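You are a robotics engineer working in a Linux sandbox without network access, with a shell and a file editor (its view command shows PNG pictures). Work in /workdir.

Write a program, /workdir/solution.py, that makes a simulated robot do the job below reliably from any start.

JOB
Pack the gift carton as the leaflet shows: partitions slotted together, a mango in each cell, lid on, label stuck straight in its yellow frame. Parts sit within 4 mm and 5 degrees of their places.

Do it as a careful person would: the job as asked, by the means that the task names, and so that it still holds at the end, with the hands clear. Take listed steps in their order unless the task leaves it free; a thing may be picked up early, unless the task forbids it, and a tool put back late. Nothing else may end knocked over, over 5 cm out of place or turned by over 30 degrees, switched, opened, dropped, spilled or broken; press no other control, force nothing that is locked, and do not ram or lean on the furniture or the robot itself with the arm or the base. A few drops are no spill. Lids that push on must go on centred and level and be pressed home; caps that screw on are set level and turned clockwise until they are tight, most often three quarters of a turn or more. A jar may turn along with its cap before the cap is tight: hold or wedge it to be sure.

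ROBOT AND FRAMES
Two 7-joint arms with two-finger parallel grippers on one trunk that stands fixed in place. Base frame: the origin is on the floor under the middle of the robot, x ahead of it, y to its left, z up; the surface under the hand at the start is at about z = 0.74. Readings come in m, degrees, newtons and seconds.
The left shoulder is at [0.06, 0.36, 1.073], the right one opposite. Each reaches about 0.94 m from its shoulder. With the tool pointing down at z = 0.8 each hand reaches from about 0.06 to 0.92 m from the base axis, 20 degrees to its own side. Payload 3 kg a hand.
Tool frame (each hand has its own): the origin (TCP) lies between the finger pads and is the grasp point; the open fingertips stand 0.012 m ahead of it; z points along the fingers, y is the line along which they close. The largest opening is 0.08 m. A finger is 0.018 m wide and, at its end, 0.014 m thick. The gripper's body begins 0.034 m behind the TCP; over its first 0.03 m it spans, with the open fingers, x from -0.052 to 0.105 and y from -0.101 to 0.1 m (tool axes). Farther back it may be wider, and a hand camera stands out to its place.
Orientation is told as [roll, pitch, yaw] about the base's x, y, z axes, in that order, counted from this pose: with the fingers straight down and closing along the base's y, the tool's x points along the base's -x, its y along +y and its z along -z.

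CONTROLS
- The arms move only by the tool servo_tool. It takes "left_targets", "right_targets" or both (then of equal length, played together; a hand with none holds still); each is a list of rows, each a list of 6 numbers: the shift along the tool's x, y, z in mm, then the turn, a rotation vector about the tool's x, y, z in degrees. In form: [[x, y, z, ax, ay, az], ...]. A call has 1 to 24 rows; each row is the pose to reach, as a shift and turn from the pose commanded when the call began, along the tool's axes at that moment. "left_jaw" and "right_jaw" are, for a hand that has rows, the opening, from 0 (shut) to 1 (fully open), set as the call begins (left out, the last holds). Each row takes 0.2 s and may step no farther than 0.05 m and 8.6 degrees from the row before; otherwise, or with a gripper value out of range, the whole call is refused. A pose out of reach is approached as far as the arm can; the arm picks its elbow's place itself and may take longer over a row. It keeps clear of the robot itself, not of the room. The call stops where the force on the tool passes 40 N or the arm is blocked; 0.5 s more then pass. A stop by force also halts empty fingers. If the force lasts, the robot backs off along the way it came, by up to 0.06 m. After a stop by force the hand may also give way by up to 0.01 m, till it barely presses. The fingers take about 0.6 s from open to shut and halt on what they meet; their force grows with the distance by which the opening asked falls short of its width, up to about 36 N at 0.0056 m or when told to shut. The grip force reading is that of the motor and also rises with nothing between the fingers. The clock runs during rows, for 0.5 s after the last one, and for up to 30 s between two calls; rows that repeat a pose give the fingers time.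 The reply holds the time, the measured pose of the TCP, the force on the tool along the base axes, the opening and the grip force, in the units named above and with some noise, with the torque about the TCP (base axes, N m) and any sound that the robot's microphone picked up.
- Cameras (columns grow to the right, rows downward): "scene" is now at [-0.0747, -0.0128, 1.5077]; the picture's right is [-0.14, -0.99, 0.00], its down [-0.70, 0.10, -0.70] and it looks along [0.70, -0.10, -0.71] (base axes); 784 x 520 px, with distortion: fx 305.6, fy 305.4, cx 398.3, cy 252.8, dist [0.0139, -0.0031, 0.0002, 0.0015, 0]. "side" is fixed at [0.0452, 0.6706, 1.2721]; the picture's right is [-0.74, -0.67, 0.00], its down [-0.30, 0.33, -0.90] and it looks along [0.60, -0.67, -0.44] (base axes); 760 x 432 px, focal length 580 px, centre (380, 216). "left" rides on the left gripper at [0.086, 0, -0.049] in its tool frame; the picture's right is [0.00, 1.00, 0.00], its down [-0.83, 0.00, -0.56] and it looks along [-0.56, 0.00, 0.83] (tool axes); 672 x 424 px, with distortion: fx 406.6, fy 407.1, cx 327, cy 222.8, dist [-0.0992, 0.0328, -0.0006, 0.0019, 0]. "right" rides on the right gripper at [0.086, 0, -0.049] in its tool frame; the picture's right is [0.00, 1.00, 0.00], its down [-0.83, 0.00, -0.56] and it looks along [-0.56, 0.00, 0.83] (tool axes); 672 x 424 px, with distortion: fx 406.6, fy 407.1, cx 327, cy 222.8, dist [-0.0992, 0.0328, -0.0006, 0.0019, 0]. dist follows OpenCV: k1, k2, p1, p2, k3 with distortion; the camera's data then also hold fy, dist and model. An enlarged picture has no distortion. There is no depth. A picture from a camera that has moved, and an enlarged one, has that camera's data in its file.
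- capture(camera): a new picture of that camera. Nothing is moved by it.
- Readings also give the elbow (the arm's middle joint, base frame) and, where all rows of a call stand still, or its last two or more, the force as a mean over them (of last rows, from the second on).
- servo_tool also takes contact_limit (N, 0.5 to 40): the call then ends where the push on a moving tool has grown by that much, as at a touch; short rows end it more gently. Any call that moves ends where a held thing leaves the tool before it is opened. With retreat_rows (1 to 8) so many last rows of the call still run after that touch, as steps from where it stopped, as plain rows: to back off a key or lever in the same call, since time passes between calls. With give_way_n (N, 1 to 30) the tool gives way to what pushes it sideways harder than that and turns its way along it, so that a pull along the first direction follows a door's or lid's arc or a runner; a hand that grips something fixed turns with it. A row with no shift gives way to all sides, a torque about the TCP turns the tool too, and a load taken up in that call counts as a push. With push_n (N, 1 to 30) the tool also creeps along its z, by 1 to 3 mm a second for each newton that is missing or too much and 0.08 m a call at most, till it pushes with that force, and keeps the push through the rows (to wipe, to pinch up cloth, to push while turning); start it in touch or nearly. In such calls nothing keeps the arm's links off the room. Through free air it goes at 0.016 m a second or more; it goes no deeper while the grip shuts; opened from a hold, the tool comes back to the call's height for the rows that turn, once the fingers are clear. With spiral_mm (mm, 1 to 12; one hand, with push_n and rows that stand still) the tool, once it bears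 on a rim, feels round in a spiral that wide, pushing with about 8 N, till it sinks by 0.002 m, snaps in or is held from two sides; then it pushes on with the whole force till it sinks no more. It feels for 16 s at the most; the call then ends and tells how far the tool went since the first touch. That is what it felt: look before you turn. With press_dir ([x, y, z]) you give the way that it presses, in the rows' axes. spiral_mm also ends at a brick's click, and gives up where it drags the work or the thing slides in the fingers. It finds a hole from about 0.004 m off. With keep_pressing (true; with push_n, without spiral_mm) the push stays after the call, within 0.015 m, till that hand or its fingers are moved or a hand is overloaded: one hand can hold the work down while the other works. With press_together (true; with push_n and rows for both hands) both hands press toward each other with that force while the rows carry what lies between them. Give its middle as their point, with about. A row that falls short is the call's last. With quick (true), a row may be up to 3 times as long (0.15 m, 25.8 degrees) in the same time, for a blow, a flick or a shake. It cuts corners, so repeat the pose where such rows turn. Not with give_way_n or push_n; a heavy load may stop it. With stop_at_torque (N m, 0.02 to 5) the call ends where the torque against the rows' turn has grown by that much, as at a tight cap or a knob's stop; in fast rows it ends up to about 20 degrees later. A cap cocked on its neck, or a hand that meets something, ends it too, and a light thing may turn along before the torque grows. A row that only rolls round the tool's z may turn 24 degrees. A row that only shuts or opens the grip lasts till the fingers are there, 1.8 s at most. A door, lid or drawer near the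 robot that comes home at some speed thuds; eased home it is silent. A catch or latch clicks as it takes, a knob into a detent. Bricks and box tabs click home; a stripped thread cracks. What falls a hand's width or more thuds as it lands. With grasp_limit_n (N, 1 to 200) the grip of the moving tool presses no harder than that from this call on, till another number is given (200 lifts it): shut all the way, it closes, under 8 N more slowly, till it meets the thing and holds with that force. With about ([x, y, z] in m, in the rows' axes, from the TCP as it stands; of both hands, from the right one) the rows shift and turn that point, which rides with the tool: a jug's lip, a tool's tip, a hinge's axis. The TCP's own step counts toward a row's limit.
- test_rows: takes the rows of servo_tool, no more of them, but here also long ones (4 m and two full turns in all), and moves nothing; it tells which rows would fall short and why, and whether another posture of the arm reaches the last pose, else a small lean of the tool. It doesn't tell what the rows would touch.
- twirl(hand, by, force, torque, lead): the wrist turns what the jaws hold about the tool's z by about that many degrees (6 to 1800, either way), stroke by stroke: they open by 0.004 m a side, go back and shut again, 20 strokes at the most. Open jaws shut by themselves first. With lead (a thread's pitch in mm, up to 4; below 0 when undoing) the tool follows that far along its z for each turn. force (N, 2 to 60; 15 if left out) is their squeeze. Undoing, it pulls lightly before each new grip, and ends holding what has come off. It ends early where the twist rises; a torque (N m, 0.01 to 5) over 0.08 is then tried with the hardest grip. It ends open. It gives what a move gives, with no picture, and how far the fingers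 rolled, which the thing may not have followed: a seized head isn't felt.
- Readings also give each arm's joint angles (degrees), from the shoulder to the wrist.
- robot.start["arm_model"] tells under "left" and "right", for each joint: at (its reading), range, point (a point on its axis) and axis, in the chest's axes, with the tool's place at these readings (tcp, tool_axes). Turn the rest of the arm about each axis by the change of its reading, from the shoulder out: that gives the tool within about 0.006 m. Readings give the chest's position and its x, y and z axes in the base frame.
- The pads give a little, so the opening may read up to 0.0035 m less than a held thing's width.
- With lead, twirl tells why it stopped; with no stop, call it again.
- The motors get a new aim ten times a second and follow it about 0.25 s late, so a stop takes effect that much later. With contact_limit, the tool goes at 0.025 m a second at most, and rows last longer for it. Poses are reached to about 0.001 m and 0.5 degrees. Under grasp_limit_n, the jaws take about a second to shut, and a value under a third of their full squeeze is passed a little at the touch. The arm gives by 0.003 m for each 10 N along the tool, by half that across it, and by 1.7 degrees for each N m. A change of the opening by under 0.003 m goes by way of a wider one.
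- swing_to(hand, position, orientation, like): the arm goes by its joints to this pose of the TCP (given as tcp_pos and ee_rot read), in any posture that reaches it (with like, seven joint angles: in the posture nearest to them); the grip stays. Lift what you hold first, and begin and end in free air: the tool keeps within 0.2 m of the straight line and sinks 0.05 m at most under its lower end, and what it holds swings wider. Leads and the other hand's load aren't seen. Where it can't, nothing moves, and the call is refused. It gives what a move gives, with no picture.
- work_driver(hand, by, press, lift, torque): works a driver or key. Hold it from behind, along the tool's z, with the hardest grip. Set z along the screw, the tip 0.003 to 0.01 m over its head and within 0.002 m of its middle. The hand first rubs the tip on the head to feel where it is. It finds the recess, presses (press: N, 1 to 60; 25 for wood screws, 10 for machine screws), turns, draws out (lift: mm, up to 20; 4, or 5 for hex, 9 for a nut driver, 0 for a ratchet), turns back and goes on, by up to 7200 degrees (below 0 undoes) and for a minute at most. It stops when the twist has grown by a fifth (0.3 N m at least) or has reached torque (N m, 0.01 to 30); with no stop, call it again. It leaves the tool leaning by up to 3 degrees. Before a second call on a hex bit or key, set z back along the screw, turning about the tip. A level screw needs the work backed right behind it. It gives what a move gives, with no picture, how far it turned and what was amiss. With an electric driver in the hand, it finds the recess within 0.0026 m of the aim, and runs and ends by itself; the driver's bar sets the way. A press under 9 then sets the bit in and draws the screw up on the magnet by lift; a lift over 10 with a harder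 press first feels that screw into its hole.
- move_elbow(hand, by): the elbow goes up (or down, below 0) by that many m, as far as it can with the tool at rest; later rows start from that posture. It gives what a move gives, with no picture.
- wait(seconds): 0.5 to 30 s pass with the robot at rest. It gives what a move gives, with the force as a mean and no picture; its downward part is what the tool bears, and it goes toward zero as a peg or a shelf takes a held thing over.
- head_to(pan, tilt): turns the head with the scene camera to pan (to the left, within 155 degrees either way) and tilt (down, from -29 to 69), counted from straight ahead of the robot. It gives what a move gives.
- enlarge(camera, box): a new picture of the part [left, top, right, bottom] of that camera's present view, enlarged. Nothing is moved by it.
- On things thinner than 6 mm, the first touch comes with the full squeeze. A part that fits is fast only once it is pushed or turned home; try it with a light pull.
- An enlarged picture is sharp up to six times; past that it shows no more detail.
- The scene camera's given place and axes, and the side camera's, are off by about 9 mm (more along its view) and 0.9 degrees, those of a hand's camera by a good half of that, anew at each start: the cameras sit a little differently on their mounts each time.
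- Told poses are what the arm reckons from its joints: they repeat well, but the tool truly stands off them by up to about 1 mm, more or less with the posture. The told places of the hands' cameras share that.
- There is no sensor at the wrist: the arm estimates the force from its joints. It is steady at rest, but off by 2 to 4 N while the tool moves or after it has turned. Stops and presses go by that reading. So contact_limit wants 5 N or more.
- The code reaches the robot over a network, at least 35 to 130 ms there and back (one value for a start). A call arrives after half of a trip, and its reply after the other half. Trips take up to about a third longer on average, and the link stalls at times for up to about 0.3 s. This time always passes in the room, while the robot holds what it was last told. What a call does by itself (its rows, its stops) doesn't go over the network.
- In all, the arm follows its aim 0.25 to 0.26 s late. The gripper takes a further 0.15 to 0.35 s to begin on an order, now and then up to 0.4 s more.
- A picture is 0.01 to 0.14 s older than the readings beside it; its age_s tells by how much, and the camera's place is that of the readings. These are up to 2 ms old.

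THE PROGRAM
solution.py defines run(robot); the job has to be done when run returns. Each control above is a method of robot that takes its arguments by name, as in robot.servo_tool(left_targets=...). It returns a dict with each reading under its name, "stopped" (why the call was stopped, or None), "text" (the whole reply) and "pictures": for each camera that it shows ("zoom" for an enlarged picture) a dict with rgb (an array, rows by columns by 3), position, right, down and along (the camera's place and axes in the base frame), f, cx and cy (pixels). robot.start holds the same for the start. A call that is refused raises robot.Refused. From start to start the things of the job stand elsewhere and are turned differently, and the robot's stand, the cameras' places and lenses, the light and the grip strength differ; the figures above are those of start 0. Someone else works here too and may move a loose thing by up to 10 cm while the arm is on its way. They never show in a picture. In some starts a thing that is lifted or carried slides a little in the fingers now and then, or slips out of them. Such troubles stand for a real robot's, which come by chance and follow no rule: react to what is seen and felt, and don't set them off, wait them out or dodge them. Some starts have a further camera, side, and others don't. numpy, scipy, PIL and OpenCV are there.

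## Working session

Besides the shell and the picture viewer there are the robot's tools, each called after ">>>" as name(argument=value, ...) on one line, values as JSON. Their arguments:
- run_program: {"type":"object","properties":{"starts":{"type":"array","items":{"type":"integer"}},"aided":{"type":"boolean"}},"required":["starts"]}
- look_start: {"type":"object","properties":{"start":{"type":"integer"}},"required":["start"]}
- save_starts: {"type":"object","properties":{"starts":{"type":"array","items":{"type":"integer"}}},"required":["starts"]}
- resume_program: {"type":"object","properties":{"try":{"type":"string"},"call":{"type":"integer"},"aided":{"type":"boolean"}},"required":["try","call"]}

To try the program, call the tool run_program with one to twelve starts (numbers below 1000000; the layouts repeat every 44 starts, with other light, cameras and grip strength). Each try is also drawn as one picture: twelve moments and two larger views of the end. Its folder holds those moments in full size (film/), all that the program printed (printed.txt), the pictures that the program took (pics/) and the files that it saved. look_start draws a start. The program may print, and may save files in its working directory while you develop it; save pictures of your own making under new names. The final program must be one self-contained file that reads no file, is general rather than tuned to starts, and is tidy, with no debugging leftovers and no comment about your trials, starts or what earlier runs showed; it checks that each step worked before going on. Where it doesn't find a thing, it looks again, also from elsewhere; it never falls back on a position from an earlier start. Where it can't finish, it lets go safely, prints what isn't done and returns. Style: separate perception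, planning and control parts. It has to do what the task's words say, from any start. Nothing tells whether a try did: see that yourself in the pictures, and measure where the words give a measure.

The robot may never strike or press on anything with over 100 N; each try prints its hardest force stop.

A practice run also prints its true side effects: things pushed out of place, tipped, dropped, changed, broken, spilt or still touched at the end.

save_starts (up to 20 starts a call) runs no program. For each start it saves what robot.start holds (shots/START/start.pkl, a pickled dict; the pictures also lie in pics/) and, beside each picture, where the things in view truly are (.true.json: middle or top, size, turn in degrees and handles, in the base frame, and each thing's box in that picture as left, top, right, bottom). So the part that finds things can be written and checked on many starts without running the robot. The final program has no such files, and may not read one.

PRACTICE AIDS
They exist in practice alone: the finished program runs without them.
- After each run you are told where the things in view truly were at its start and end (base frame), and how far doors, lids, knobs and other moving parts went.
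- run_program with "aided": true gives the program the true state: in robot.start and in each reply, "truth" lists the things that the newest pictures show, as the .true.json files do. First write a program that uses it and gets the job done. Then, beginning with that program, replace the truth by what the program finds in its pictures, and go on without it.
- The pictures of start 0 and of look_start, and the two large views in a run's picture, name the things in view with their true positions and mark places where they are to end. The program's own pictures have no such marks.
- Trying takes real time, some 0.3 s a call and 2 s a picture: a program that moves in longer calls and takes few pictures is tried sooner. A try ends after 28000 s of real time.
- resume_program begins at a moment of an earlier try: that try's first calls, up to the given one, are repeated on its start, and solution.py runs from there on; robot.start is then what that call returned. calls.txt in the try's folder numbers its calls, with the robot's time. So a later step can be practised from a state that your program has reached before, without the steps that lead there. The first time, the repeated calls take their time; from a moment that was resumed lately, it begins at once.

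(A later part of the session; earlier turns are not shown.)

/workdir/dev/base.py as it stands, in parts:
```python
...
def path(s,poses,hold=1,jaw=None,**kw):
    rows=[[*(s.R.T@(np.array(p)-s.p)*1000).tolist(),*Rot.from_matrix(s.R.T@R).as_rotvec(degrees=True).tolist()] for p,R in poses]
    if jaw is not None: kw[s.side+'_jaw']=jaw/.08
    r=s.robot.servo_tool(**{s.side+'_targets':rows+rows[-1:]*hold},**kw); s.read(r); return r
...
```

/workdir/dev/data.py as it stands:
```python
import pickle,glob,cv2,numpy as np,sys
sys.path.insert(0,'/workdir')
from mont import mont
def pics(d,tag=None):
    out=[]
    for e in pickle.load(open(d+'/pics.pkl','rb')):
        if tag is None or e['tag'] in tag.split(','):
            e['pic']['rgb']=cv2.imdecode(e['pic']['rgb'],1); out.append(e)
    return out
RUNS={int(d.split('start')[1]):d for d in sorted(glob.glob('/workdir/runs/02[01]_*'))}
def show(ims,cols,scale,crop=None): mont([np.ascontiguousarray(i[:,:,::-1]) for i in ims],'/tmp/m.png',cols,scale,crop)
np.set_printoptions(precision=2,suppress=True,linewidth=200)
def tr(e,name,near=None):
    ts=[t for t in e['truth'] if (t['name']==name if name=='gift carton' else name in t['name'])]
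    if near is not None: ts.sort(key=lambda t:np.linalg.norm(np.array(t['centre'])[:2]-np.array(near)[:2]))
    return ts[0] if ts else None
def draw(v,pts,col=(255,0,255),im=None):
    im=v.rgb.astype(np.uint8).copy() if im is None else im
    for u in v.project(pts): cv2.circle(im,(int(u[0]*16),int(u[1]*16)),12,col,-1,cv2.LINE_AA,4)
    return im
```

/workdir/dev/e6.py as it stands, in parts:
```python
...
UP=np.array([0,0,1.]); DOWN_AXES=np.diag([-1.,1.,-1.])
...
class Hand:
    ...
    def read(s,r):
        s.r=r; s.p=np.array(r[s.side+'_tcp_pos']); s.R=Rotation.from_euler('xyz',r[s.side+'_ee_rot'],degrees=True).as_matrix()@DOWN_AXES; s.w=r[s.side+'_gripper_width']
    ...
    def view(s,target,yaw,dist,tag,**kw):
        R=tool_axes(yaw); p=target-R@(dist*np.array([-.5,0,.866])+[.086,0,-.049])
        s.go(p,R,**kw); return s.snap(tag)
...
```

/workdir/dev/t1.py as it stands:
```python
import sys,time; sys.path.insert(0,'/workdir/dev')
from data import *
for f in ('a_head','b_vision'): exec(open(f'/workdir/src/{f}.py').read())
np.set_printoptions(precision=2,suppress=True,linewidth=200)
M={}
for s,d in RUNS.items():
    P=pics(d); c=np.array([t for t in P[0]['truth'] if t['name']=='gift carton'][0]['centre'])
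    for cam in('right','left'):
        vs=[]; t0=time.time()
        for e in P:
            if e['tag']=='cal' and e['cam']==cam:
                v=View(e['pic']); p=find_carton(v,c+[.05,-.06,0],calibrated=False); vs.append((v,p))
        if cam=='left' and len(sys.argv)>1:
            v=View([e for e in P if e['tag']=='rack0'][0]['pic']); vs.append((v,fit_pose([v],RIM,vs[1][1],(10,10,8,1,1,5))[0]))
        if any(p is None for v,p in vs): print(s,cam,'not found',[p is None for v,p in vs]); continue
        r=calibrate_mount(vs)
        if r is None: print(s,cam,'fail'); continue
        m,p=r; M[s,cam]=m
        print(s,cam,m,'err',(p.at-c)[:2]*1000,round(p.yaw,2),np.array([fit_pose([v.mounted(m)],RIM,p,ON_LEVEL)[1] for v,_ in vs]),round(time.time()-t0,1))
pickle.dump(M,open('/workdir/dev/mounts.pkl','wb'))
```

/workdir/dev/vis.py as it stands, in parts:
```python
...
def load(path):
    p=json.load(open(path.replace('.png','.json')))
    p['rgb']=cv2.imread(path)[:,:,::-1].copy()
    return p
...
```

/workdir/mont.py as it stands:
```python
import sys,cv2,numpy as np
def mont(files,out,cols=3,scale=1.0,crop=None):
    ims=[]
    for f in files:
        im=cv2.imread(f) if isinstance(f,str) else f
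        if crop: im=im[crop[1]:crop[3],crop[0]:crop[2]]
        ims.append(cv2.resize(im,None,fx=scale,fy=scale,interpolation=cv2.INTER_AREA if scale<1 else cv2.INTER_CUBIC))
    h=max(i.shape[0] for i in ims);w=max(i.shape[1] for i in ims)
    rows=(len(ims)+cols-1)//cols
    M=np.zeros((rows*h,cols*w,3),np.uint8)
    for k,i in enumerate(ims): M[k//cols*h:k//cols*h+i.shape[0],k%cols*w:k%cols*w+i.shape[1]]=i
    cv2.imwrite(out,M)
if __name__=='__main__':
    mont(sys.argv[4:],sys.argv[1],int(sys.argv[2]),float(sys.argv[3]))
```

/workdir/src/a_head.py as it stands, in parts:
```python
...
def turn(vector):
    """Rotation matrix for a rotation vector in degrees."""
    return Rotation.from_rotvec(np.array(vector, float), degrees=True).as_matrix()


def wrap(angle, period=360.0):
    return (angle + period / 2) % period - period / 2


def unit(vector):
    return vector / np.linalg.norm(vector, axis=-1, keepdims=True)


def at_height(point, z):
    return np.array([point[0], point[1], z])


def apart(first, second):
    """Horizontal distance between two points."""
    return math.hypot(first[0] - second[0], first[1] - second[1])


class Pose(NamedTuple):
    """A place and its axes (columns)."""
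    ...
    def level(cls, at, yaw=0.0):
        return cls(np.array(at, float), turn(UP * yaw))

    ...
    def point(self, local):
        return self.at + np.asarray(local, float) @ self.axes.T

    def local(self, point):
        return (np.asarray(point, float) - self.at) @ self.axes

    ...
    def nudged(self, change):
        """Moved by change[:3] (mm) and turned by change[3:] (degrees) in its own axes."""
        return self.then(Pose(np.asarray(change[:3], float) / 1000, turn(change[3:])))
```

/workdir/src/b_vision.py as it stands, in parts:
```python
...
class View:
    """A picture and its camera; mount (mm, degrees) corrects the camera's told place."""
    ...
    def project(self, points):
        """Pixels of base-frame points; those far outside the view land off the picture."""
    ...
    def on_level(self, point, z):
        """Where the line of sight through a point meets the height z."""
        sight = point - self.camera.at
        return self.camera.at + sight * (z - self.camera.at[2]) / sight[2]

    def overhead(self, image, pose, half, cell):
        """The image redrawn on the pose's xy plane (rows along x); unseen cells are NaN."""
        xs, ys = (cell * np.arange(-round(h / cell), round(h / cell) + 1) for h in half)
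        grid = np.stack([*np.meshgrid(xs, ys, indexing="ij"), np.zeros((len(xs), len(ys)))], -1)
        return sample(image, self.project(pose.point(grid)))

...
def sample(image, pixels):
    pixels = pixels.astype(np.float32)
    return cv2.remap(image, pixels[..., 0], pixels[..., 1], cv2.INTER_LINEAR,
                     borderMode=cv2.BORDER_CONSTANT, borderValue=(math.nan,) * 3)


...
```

View /tmp/m1.png

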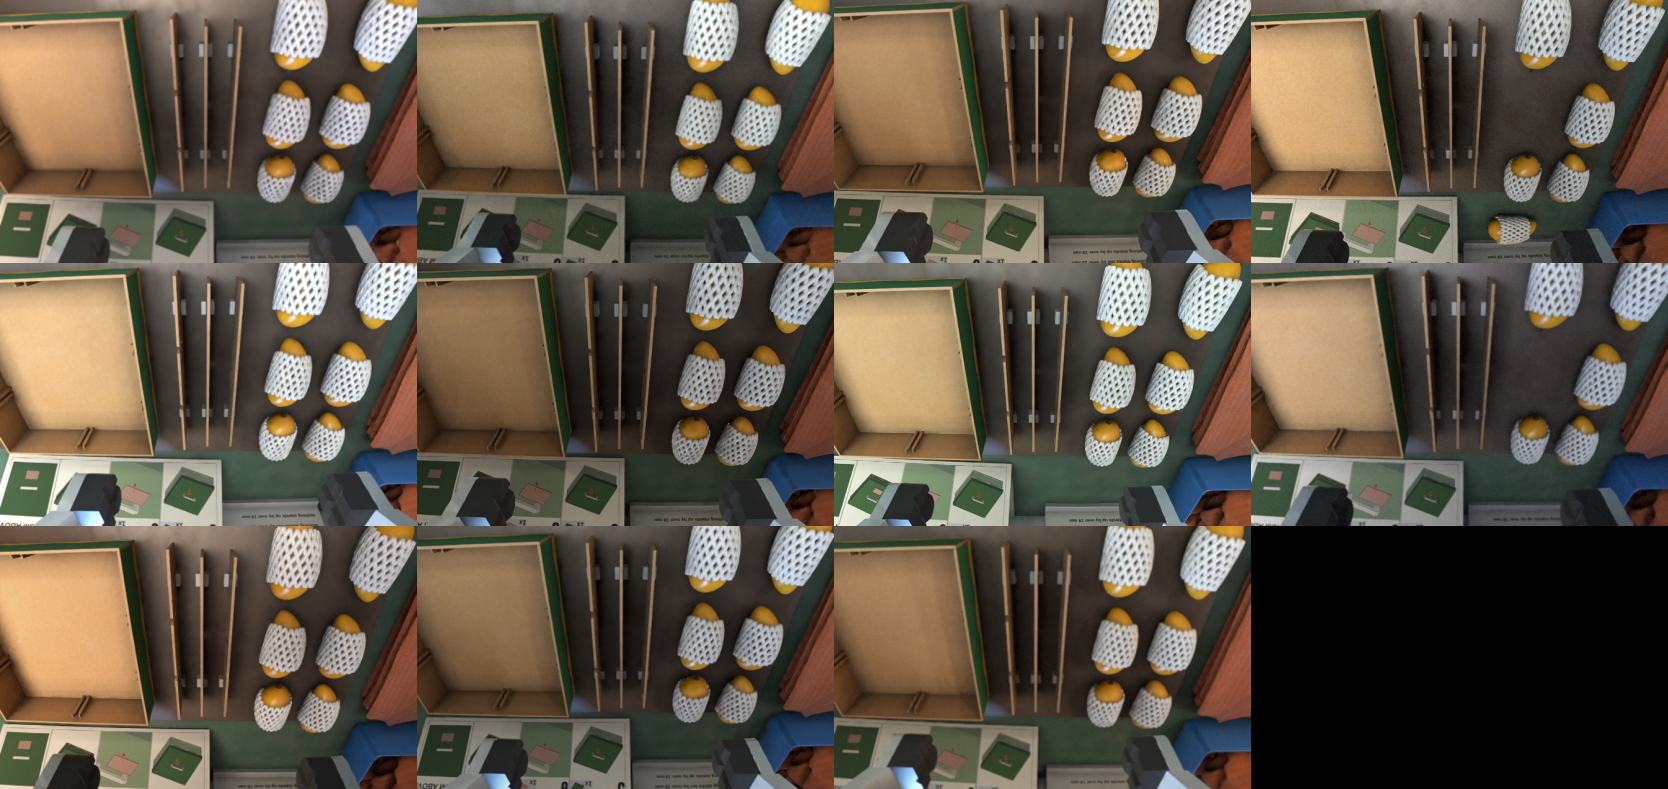

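View /tmp/m.png

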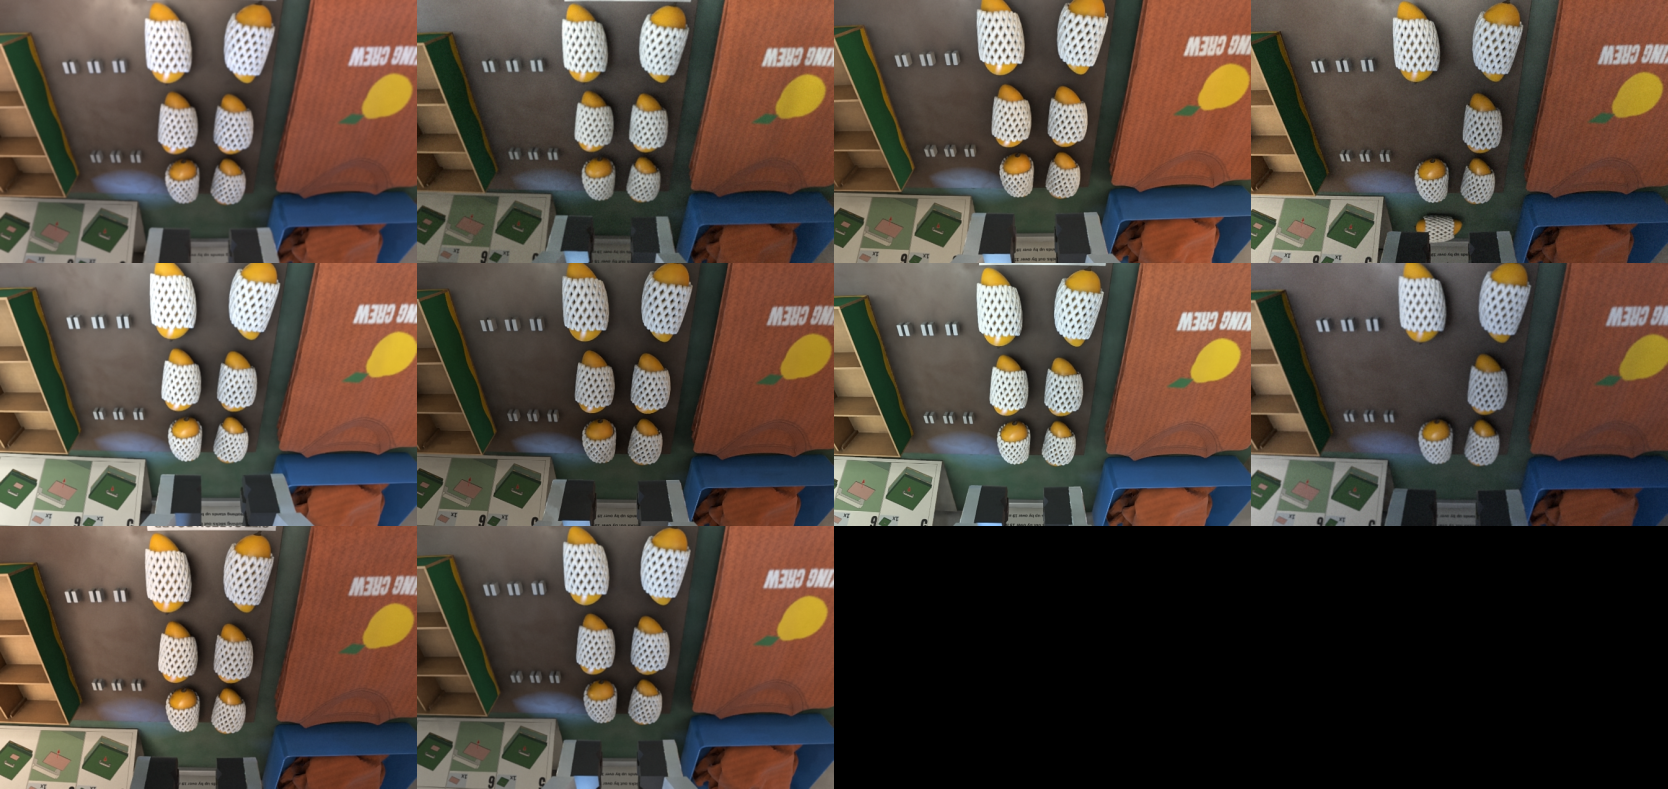

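```bash
cd /workdir; python -c "
import sys; sys.path.insert(0,'dev')
from data import *
P=pics(RUNS[11],'mango,mdone,mrelease,mcarton,lcarton'); print([e['tag'] for e in P])
ms=[e for e in P if e['tag']=='mango']
show([e['pic']['rgb'] for e in ms[:2]+ms[-4:]+[e for e in P if e['tag']!='mango'][-7:-1]],4,0.62)
print([t for t in ms[0]['truth'] if 'mango' in t['name']][:2])
"
```

```text
['mango', 'mango', 'mcarton', 'mrelease', 'mdone', 'mango', 'mcarton', 'mrelease', 'mdone', 'mango', 'mcarton', 'mrelease', 'mdone', 'mango', 'mcarton', 'mrelease', 'mdone', 'mango', 'mcarton', 'mrelease', 'mdone', 'mango', 'mcarton', 'mrelease', 'mdone', 'lcarton']
[{'name': 'gift mango', 'centre': [0.535, 0.245, 0.773], 'size': [0.098, 0.055, 0.052], 'yaw': 2.0, 'tilt': 16, 'foot_top_z': [0.739, 0.806]}, {'name': 'gift mango', 'centre': [0.536, 0.344, 0.773], 'size': [0.098, 0.055, 0.052], 'yaw': 175.0, 'tilt': 16, 'foot_top_z': [0.739, 0.806]}]
```

View /tmp/m.png

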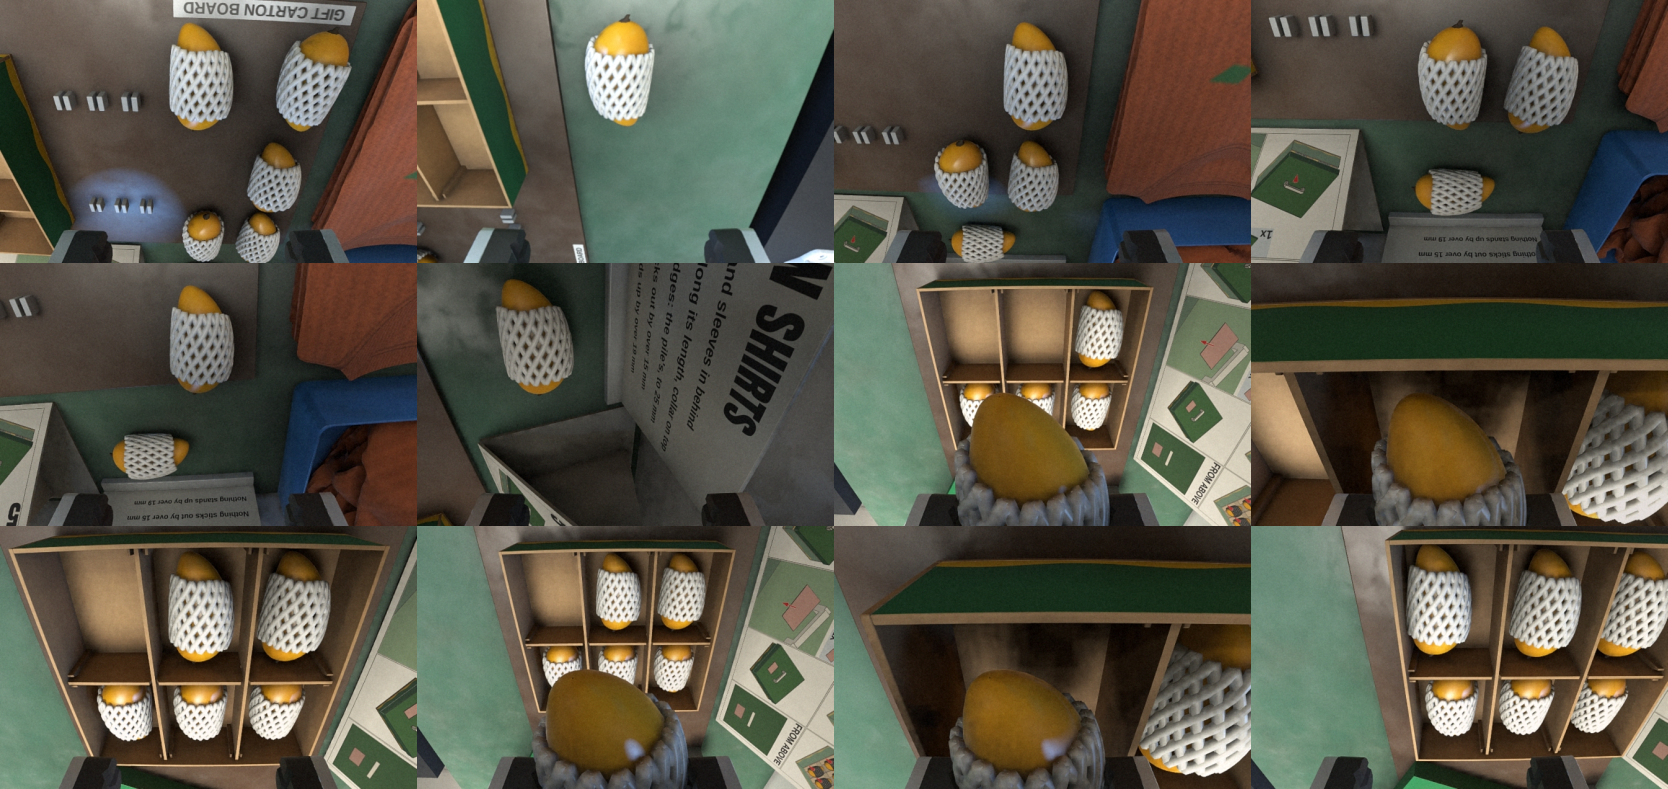

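```bash
cd /workdir; cat > src/c_mango.py <<'EOF'


def find_mangoes(view, near, radius, z=BOARD_Z + MANGO_RISE):
    """Rough poses of the mangoes within radius: a white net with an orange tip beside it."""
    cell = 0.002
    origin = Pose.level(at_height(near, z))
    top = np.nan_to_num(view.overhead(view.rgb, origin, (radius + 0.06,) * 2, cell / 2))
    red, green, blue = np.moveaxis(top + 1, -1, 0)
    palest = np.minimum(red, blue)
    filled = ndimage.grey_closing(palest, 9)
    white = (palest > 0.8 * np.maximum(red, green)) & (palest > 0.6 * ndimage.maximum_filter(palest, 41))
    fruit = (blue < 0.42 * red) & (green > 0.58 * red) & (green < 0.82 * red) & (red > 50)
    net, holes, tip, light = (ndimage.uniform_filter(image.astype(np.float32), size)[::2, ::2] for image, size in
                              ((white, 31), (1 - palest / filled, 31), (fruit, 13), (filled, 7)))
    net = np.clip(net / 0.6, 0, 1) * np.clip(holes / 0.08, 0, 1)
    yaws = np.arange(0, 180, 10)
    scores = []
    for yaw in yaws:
        along, across = turn(UP * yaw)[:2, :2].T / cell

        def at(image, offset):
            return np.roll(image, -np.round(offset).astype(int), (0, 1))

        tips = [np.maximum(at(tip, side * 0.036 * along), at(tip, side * 0.044 * along)) for side in (1, -1)]
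        flanks = [np.clip(3 * (1 - at(light, side * 0.038 * across) / at(light, side * 0.017 * across)), 0, 1)
                  for side in (1, -1)]
        scores.append(net * (0.7 * np.maximum(*tips) + 0.3 * np.minimum(*tips)) * (flanks[0] + flanks[1]) / 2)
    scores = ndimage.uniform_filter(np.array(scores), (3, 3, 3), mode="wrap")
    best = scores.max(0)
    found = []
    for row, column in np.argwhere((best > 0.2) & (best == ndimage.maximum_filter(best, 25))):
        offset = np.array([row - len(best) // 2, column - len(best) // 2, 0]) * cell
        if np.linalg.norm(offset) <= radius:
            found.append((Pose.level(origin.point(offset), yaws[np.argmax(scores[:, row, column])]), best[row, column]))
    return found
EOF
cat > dev/lib.py <<'EOF'
import sys,time,glob; sys.path.insert(0,'/workdir/dev')
from data import *
for f in sorted(glob.glob('/workdir/src/[a-f]_*.py')): exec(compile(open(f).read(),f,'exec'))
np.set_printoptions(precision=2,suppress=True,linewidth=200)
M=pickle.load(open('/workdir/dev/mounts.pkl','rb'))
def V(s,e): return View(e['pic'],M.get((s,e['cam']),np.zeros(6)))
EOF
python dev/t1.py 1 | grep -v err; cat > dev/t3.py <<'EOF'
from lib import *
fp=[];tp=[];miss=[]
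for s,d in list(RUNS.items()):
    for e in pics(d,'cal,mangoes,mango,relay,lid,rack0,liddone,label'):
        v=V(s,e); cam=v.camera; near=v.on_level(cam.at+cam.axes[:,2],.773)
        r=min(.35,1.0*np.linalg.norm(near-cam.at)); t0=time.time()
        F=find_mangoes(v,near,r); dt=time.time()-t0
        T=[t for t in e['truth'] if 'mango' in t['name']]
        for p,sc in F:
            t=tr(e,'mango',p.at)
            if t is None or apart(t['centre'],p.at)>.035: fp.append((s,e['tag'],p.at.round(2).tolist(),round(sc,2)))
            else: tp.append((apart(t['centre'],p.at)*1000,abs(wrap(t['yaw']-p.yaw,180)),sc))
        for t in T:
            c=np.array(t['centre']); u=v.project(c)
            if apart(c,near)<r-.01 and 50<u[0]<620 and 60<u[1]<330 and e['tag'] in('mangoes','mango','relay','rack0') and not any(apart(c,p.at)<.035 for p,_ in F): miss.append((s,e['tag'],u.round().tolist()))
print(dt,len(tp),np.percentile(tp,[5,50,95,100],axis=0)); print(len(fp),fp[:25]); print(len(miss),miss[:25])
EOF
python dev/t3.py
```

```text
15 right not found [False, False, True]
6 left not found [True, False, False, False]
0.5063762664794922 2922 [[ 2.54  2.    0.7 ]
 [ 9.23  2.    0.7 ]
 [24.31 12.    0.8 ]
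 [34.43 80.    0.95]]
293 [(5, 'cal', [0.51, 0.16, 0.77], np.float32(0.33)), (5, 'cal', [0.62, -0.38, 0.77], np.float32(0.54)), (5, 'rack0', [0.74, 0.21, 0.77], np.float32(0.69)), (5, 'mangoes', [0.55, 0.36, 0.77], np.float32(0.27)), (5, 'mangoes', [0.59, 0.47, 0.77], np.float32(0.66)), (5, 'mangoes', [0.74, 0.2, 0.77], np.float32(0.69)), (5, 'mango', [0.52, 0.29, 0.77], np.float32(0.35)), (5, 'mango', [0.74, 0.2, 0.77], np.float32(0.7)), (5, 'mango', [0.74, 0.21, 0.77], np.float32(0.7)), (5, 'mango', [0.74, 0.2, 0.77], np.float32(0.7)), (5, 'mango', [0.74, 0.21, 0.77], np.float32(0.7)), (5, 'mango', [0.74, 0.21, 0.77], np.float32(0.7)), (5, 'mango', [0.74, 0.2, 0.77], np.float32(0.7)), (5, 'mango', [0.74, 0.2, 0.77], np.float32(0.7)), (5, 'mango', [0.74, 0.21, 0.77], np.float32(0.7)), (5, 'mango', [0.74, 0.21, 0.77], np.float32(0.7)), (5, 'mango', [0.74, 0.2, 0.77], np.float32(0.7)), (5, 'mango', [0.74, 0.2, 0.77], np.float32(0.7)), (5, 'mango', [0.74, 0.21, 0.77], np.float32(0.7)), (5, 'mango', [0.75, 0.2, 0.77], np.float32(0.7)), (5, 'relay', [0.49, -0.05, 0.77], np.float32(0.37)), (5, 'mango', [0.41, -0.16, 0.77], np.float32(0.21)), (5, 'mango', [0.5, -0.17, 0.77], np.float32(0.36)), (5, 'mango', [0.53, 0.26, 0.77], np.float32(0.23)), (5, 'mango', [0.54, 0.35, 0.77], np.float32(0.27))]
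0 []
```

```bash
cd /workdir; cat > src/c_mango.py <<'EOF'


def find_mangoes(view, near, radius, z=BOARD_Z + MANGO_RISE):
    """Rough poses of the mangoes within radius: a white net with an orange tip beside it."""
    cell = 0.002
    origin = Pose.level(at_height(near, z))
    top = np.nan_to_num(view.overhead(view.rgb, origin, (radius + 0.06,) * 2, cell / 2))
    red, green, blue = np.moveaxis(top + 1, -1, 0)
    palest = np.minimum(red, blue)
    filled = ndimage.grey_closing(palest, 9)
    white = (palest > 0.78 * np.maximum(red, green)) & (palest > 0.55 * ndimage.maximum_filter(palest, 41))
    fruit = (blue < 0.42 * red) & (green > 0.58 * red) & (green < 0.82 * red) & (red > 50)
    net, holes, tip = (ndimage.uniform_filter(image.astype(np.float32), size)[::2, ::2] for image, size in
                       ((white, 41), (1 - palest / filled, 31), (fruit, 11)))
    net = ndimage.gaussian_filter(net, 3) * np.clip(holes / 0.06, 0, 1)
    body = ndimage.uniform_filter(ndimage.grey_closing(white | fruit, 7).astype(np.float32), 7)[::2, ::2]
    yaws = np.arange(0, 180, 10)
    scores = []
    for yaw in yaws:
        def at(image, along, across):
            shift = turn(UP * yaw)[:2, :2] @ [along, across] / cell
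            return np.roll(image, -np.round(shift).astype(int), (0, 1))

        tips = [np.maximum(at(tip, side * 0.037, 0), at(tip, side * 0.045, 0)) for side in (1, -1)]
        inside = np.mean([at(body, x, y) for x in (-0.018, 0.018) for y in (-0.018, 0.018)], 0)
        beside = np.mean([at(body, x, y) for x in (-0.018, 0.018) for y in (-0.038, 0.038)], 0)
        scores.append(net * (0.7 * np.maximum(*tips) + 0.3 * np.minimum(*tips)) * inside * (1 - beside))
    scores = ndimage.uniform_filter(np.array(scores), 3, mode="wrap")
    best = scores.max(0)
    found = []
    for row, column in np.argwhere((best > 0.1) & (best == ndimage.maximum_filter(best, 37))):
        offset = np.array([row - len(best) // 2, column - len(best) // 2, 0]) * cell
        if np.linalg.norm(offset) <= radius:
            found.append((Pose.level(origin.point(offset), yaws[np.argmax(scores[:, row, column])]), best[row, column]))
    return found
EOF
sed -i 's/round(sc,2)/round(float(sc),2)/; s/print(len(fp),fp\[:25\])/print(len(fp),sorted(fp,key=lambda f:-f[3])[:14])/' dev/t3.py; python dev/t3.py
```

```text
0.604334831237793 502 [[ 1.58  1.    0.33]
 [ 7.48  4.    0.6 ]
 [22.59 23.9   0.75]
 [33.84 90.    0.87]]
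219 [(3, 'cal', [0.69, 0.2, 0.77], 0.46), (11, 'mangoes', [0.88, 0.33, 0.77], 0.39), (3, 'cal', [0.71, 0.21, 0.77], 0.37), (3, 'cal', [0.69, 0.2, 0.77], 0.37), (3, 'cal', [0.68, 0.2, 0.77], 0.36), (11, 'cal', [0.68, 0.25, 0.77], 0.35), (11, 'cal', [0.7, 0.25, 0.77], 0.35), (11, 'mango', [0.89, 0.34, 0.77], 0.35), (3, 'cal', [0.62, 0.2, 0.77], 0.31), (11, 'mango', [0.91, 0.34, 0.77], 0.3), (11, 'mango', [0.9, 0.34, 0.77], 0.26), (3, 'relay', [0.47, -0.07, 0.77], 0.26), (3, 'rack0', [0.69, 0.21, 0.77], 0.25), (0, 'mango', [0.72, 0.38, 0.77], 0.24)]
0 []
```

```bash
cd /workdir; cat > dev/t4.py <<'EOF'
from lib import *
ims=[]
for s,tag,k in ((3,'cal',3),(3,'cal',4),(11,'mangoes',0),(3,'relay',0),(0,'mango',0),(5,'lid',0)):
    e=pics(RUNS[s],tag)[k]; v=V(s,e); cam=v.camera; near=v.on_level(cam.at+cam.axes[:,2],.773)
    im=v.rgb.astype(np.uint8).copy()
    for p,sc in find_mangoes(v,near,min(.35,np.linalg.norm(near-cam.at))):
        a=np.linspace(0,6.28,40); draw(v,p.point(np.c_[.049*np.cos(a),.027*np.sin(a),0*a]),im=im); cv2.putText(im,'%.2f'%sc,tuple(v.project(p.at).astype(int).tolist()),0,.6,(255,0,0),2)
    ims.append(im)
show(ims,3,.8)
EOF
python dev/t4.py
```

```text
(no output)
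```

View /tmp/m.png

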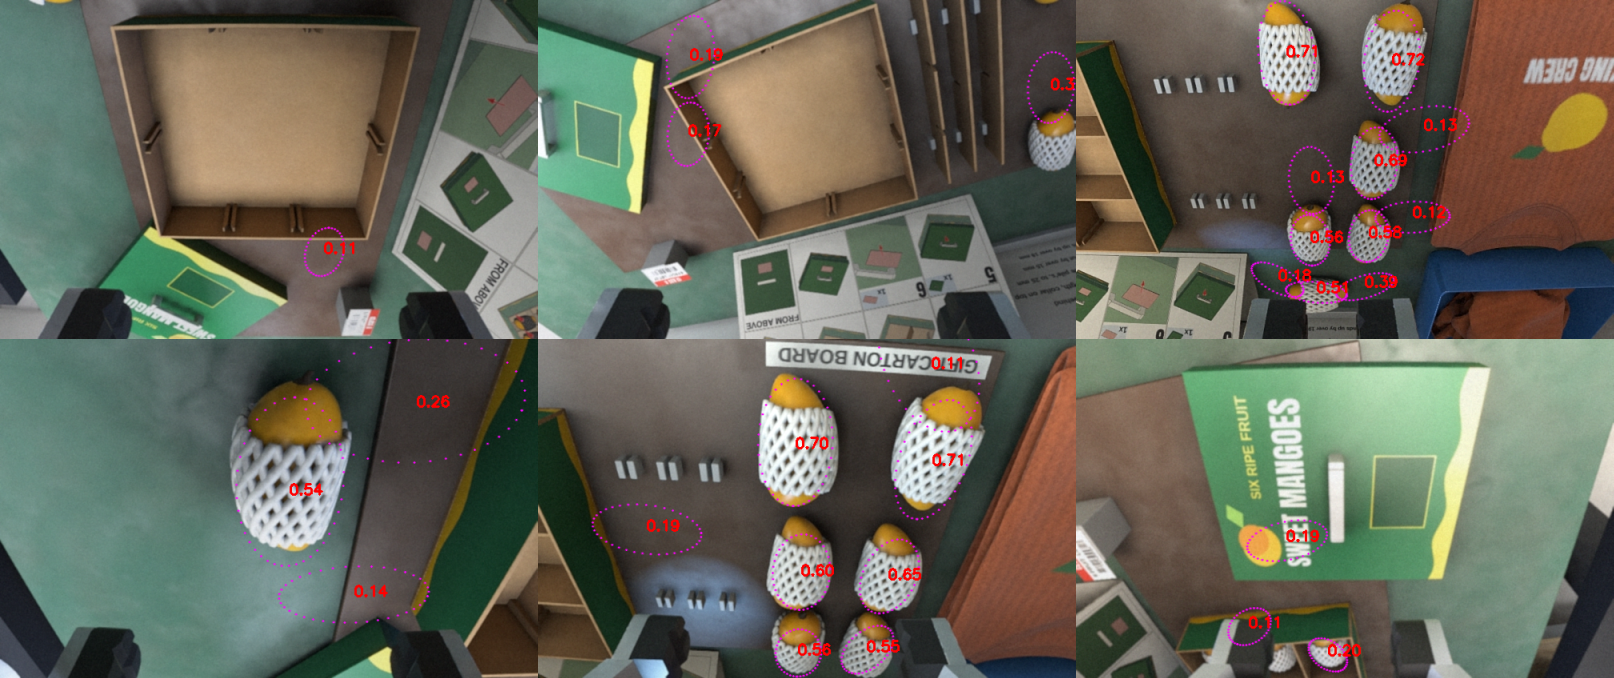

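```bash
cd /workdir; python - <<'EOF'
s=open('src/c_mango.py').read()
s=s.replace("(1 - palest / filled, 31)","(palest < 0.75 * filled, 31)").replace("np.clip(holes / 0.06, 0, 1)","np.clip(holes / 0.12, 0, 1)")
s=s.replace("ndimage.maximum_filter(palest, 41)","ndimage.maximum_filter(palest, 61)")
s+='''

def outline_mango(view, rough):
    """A mango seen from about above, x toward its stem; None if no whole outline shows."""
    cell = 0.0005
    angles = np.radians(np.arange(0, 360, 5))
    rays = np.stack([np.cos(angles), np.sin(angles), 0 * angles], 1)
    radii = 1 / np.linalg.norm(rays[:, :2] / MANGO_SIZE * 2, axis=1)
    pose = rough
    for reach in (0.014, 0.009, 0.007):
        top = view.overhead(view.red, pose, (0.07, 0.05), cell)
        unseen = np.isnan(top)
        top = np.where(unseen, np.nan, np.log(ndimage.grey_closing(np.nan_to_num(top), 9) + 20))
        steps = np.arange(-reach, reach, cell)
        strip = rays[:, None, :2] * (radii[:, None] + steps)[..., None] / cell + np.array(top.shape) // 2
        drop = -ndimage.gaussian_filter1d(np.nan_to_num(np.gradient(sample(top, strip[..., ::-1]), axis=1)), 1.5)
        edge = smoothest_path(np.minimum(drop, 0.1), 0.006)
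        border = rays * (radii + steps[edge])[:, None]
        moments = cv2.moments(border[:, :2].astype(np.float32) * 1000)
        middle = np.array([moments["m10"], moments["m01"], 0]) / moments["m00"]
        yaw = math.degrees(math.atan2(2 * moments["mu11"], moments["mu20"] - moments["mu02"])) / 2
        pose = pose.nudged([*middle, 0, 0, yaw])
    shows = np.mean(drop[np.arange(len(edge)), edge] > 0.015)
    return pose, shows, np.ptp(border[:, :2], axis=0), moments["nu30"], moments["nu12"], moments["nu21"]


def smoothest_path(gain, cost):
    """For each row of a closed ring, the column that gains most less cost for each step aside."""
    columns = np.arange(gain.shape[1])
    aside = cost * np.abs(columns[:, None] - columns)
    total, sources = np.zeros(len(columns)), []
    for row in np.tile(gain, (3, 1)):
        sources.append(np.argmax(total - aside, 1))
        total = row + np.max(total - aside, 1)
    path = [np.argmax(total)]
    for source in sources[:0:-1]:
        path.append(source[path[-1]])
    return np.array(path[::-1][len(gain):2 * len(gain)])
'''
open('src/c_mango.py','w').write(s)
EOF
python dev/t3.py; cat > dev/t5.py <<'EOF'
from lib import *
rows=[];ims=[]
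for s,d in list(RUNS.items()):
    for e in pics(d,'mango'):
        v=V(s,e); t=tr(e,'mango',e['p']); c=np.array(t['centre'])
        F=find_mangoes(v,c,.03,c[2])
        if not F: print('none',s); continue
        p,sh,size,a,b,cc=outline_mango(v,max(F,key=lambda f:f[1])[0])
        flip=abs(wrap(p.yaw-t['yaw']))>90; T=Pose.level(c,t['yaw']); sg=-1 if flip else 1
        toward=np.sign(T.local(v.camera.at)[0])
        rows.append([s,toward,*T.local(p.at)[:2]*1000,wrap(p.yaw-t['yaw'],180),sh,*size*1000,a*sg*1000,b*sg*1000,cc*sg*1000,t['tilt'],c[2]*1000])
rows=np.array(rows)
for k in (1,-1):
    r=rows[rows[:,1]==k]; print(k,len(r)); print(np.percentile(r[:,2:],[0,10,50,90,100],axis=0))
EOF
python dev/t5.py
```

```text
1.161003828048706 501 [[ 1.91  1.    0.24]
 [ 7.65  4.    0.6 ]
 [22.1  22.    0.74]
 [33.84 90.    0.87]]
71 [(24, 'mangoes', [0.6, 0.6, 0.77], 0.24), (2, 'cal', [0.51, -0.16, 0.77], 0.23), (2, 'lid', [0.54, -0.3, 0.77], 0.22), (4, 'rack0', [0.83, -0.07, 0.77], 0.22), (1, 'lid', [0.54, -0.32, 0.77], 0.21), (2, 'cal', [0.54, -0.3, 0.77], 0.21), (1, 'cal', [0.51, -0.18, 0.77], 0.2), (2, 'cal', [0.54, -0.3, 0.77], 0.2), (2, 'cal', [0.54, -0.3, 0.77], 0.2), (24, 'mango', [0.6, 0.6, 0.77], 0.2), (4, 'rack0', [0.78, 0.05, 0.77], 0.2), (5, 'lid', [0.62, -0.37, 0.77], 0.19), (11, 'cal', [0.92, 0.2, 0.77], 0.19), (3, 'cal', [0.51, -0.2, 0.77], 0.18)]
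0 []
1 32
[[  0.11  -2.86  -1.83   0.99  93.72  58.82  -3.31   0.57  -2.37   7.   764.  ]
 [  0.74  -1.86   0.01   1.    95.44  59.1   -3.05   0.72  -2.26  16.   765.  ]
 [  1.75  -0.96   0.37   1.    96.41  60.11  -2.37   0.92  -2.03  16.   773.  ]
 [  2.3    0.13   0.87   1.    97.39  60.72  -1.91   1.25  -1.85  16.   773.  ]
 [  4.45   0.46   1.25   1.   100.18  63.96  -1.58   1.35  -1.78  16.   773.  ]]
-1 42
[[ -0.1   -2.16   0.05   0.97  98.4   58.13  -4.97   0.85  -2.75   7.   765.  ]
 [  2.55  -1.64   1.27   1.    99.93  59.32  -4.78   1.03  -2.58   7.   772.  ]
 [  3.66  -0.39   2.42   1.   100.9   60.58  -4.12   1.37  -2.35  16.   773.  ]
 [  5.11   0.56   2.92   1.   103.34  61.17  -3.32   1.61  -2.14  16.   773.  ]
 [  6.35   1.     3.99   1.   104.39  63.36  -2.68   1.68  -2.06  16.   773.  ]]
```

```bash
cd /workdir; python - <<'EOF'
s=open('src/c_mango.py').read()
s=s.replace('''    shows = np.mean(drop[np.arange(len(edge)), edge] > 0.015)
    return pose, shows, np.ptp(border[:, :2], axis=0), moments["nu30"], moments["nu12"], moments["nu21"]
''','''    size = np.ptp(border[:, :2], axis=0) / MANGO_SIZE
    if np.mean(drop[np.arange(len(edge)), edge] > 0.015) < 0.85 or not np.all(np.abs(size - 1.05) < 0.2):
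        return None
    return pose if moments["nu30"] < 0 else pose.nudged([0, 0, 0, 0, 0, 180])
''').replace('''"""A mango seen from about above, x toward its stem; None if no whole outline shows."""''','''"""Centroid of a mango seen from about above, x toward its fat stem end; None if no whole outline shows."""''')
s=s.replace("best > 0.1)","best > 0.3)")
s+='''

def match_height(views, point, half, heights):
    """Height at which two views agree best on the patch that the first shows at point, and how well."""
    agreement = []
    for z in heights:
        patch = Pose.level(views[0].on_level(point, z))
        pair = np.nan_to_num([view.overhead(view.red, patch, half, 0.0007).ravel() for view in views])
        pair -= pair.mean(1, keepdims=True)
        agreement.append(pair[0] @ pair[1] / (np.prod(np.linalg.norm(pair, axis=1)) + 1e-6))
    return heights[np.argmax(agreement)], max(agreement)


def cross_sights(views, points):
    """Where two views' lines of sight through their points cross, and by how much they miss."""
    ways = [unit(point - view.camera.at) for view, point in zip(views, points)]
    lengths = np.linalg.lstsq(np.transpose([ways[0], -ways[1]]), points[1] - points[0], rcond=None)[0]
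    first, second = (point + length * way for point, length, way in zip(points, lengths, ways))
    return (first + second) / 2, np.linalg.norm(first - second)
'''
open('src/c_mango.py','w').write(s)
EOF
cat > dev/t6.py <<'EOF'
from lib import *
rows=[]
for s,d in list(RUNS.items()):
    P=[e for e in pics(d,'mango') if e['cam']=='left']
    for i,e in enumerate(P):
        t=tr(e,'mango',e['p']); c=np.array(t['centre'])
        for f in P[:i]:
            if abs(f['p'][0]-c[0])<.03 and .05<abs(f['p'][1]-c[1])<.11 and apart(tr(f,'mango',c)['centre'],c)<.002:
                vs=[V(s,e),V(s,f)]; ps=[]
                for v in vs:
                    F=find_mangoes(v,c,.03); ps.append(outline_mango(v,F[0][0]) if F else None)
                if None in ps: print('none',s,ps.index(None)); continue
                q,gap=cross_sights(vs,[p.at for p in ps])
                top=q+UP*.026; z,ag=match_height(vs,top,(.012,.008),top[2]+np.arange(-.012,.012,.0005))
                rows.append([(q[2]-c[2])*1000,gap*1000,(z-c[2])*1000,ag])
print(len(rows)); print(np.percentile(rows,[0,10,50,90,100],axis=0))
EOF
python dev/t6.py
```

```text
28
[[-2.83  0.02 18.57  0.87]
 [ 0.29  0.09 21.9   0.89]
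 [ 3.34  0.36 24.13  0.92]
 [ 4.25  0.67 24.86  0.95]
 [ 4.39  0.96 25.22  0.95]]
```

```bash
cd /workdir; python - <<'EOF'
s=open('src/c_mango.py').read()
i=s.index('def match_height'); j=s.index('def cross_sights')
open('src/c_mango.py','w').write(s[:i]+s[j:])
EOF
python -c "
import sys; sys.path.insert(0,'dev')
from data import *
ims=[]
for tags in ('rackhover0,pgrip0','pcarton1,phover2'):
  for s,d in RUNS.items():
    P=pics(d,tags)
    ims.append(np.hstack([e['pic']['rgb'][:,290:366] for e in (P*2)[:2]]))
show(ims,11,1)
"
```

```text
Traceback (most recent call last):
  File "<string>", line 8, in <module>
    ims.append(np.hstack([e['pic']['rgb'][:,290:366] for e in (P*2)[:2]]))
               ~~~~~~~~~^^^^^^^^^^^^^^^^^^^^^^^^^^^^^^^^^^^^^^^^^^^^^^^^^
ValueError: need at least one array to concatenate
```

View /tmp/m.png

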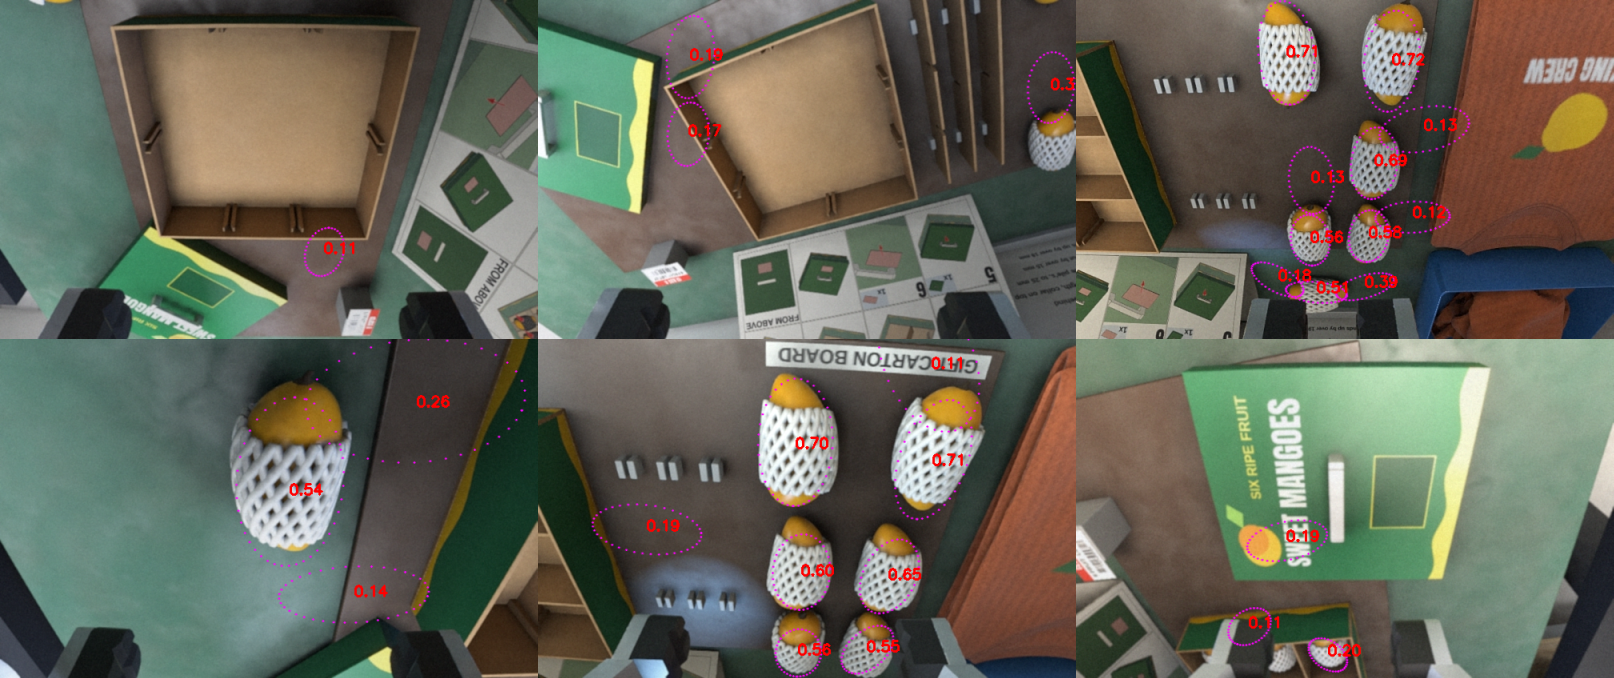

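```bash
cd /workdir; python -c "
import sys; sys.path.insert(0,'dev')
from data import *
ims=[]
for tags in ('rackhover0,pgrip0','pcarton1,phover2'):
  for s,d in RUNS.items():
    P=pics(d,tags)
    if s!=7: ims.append(np.hstack([e['pic']['rgb'][:,280:364] for e in (P*2)[:2]]))
show(ims,10,1)
"
```

```text
(no output)
```

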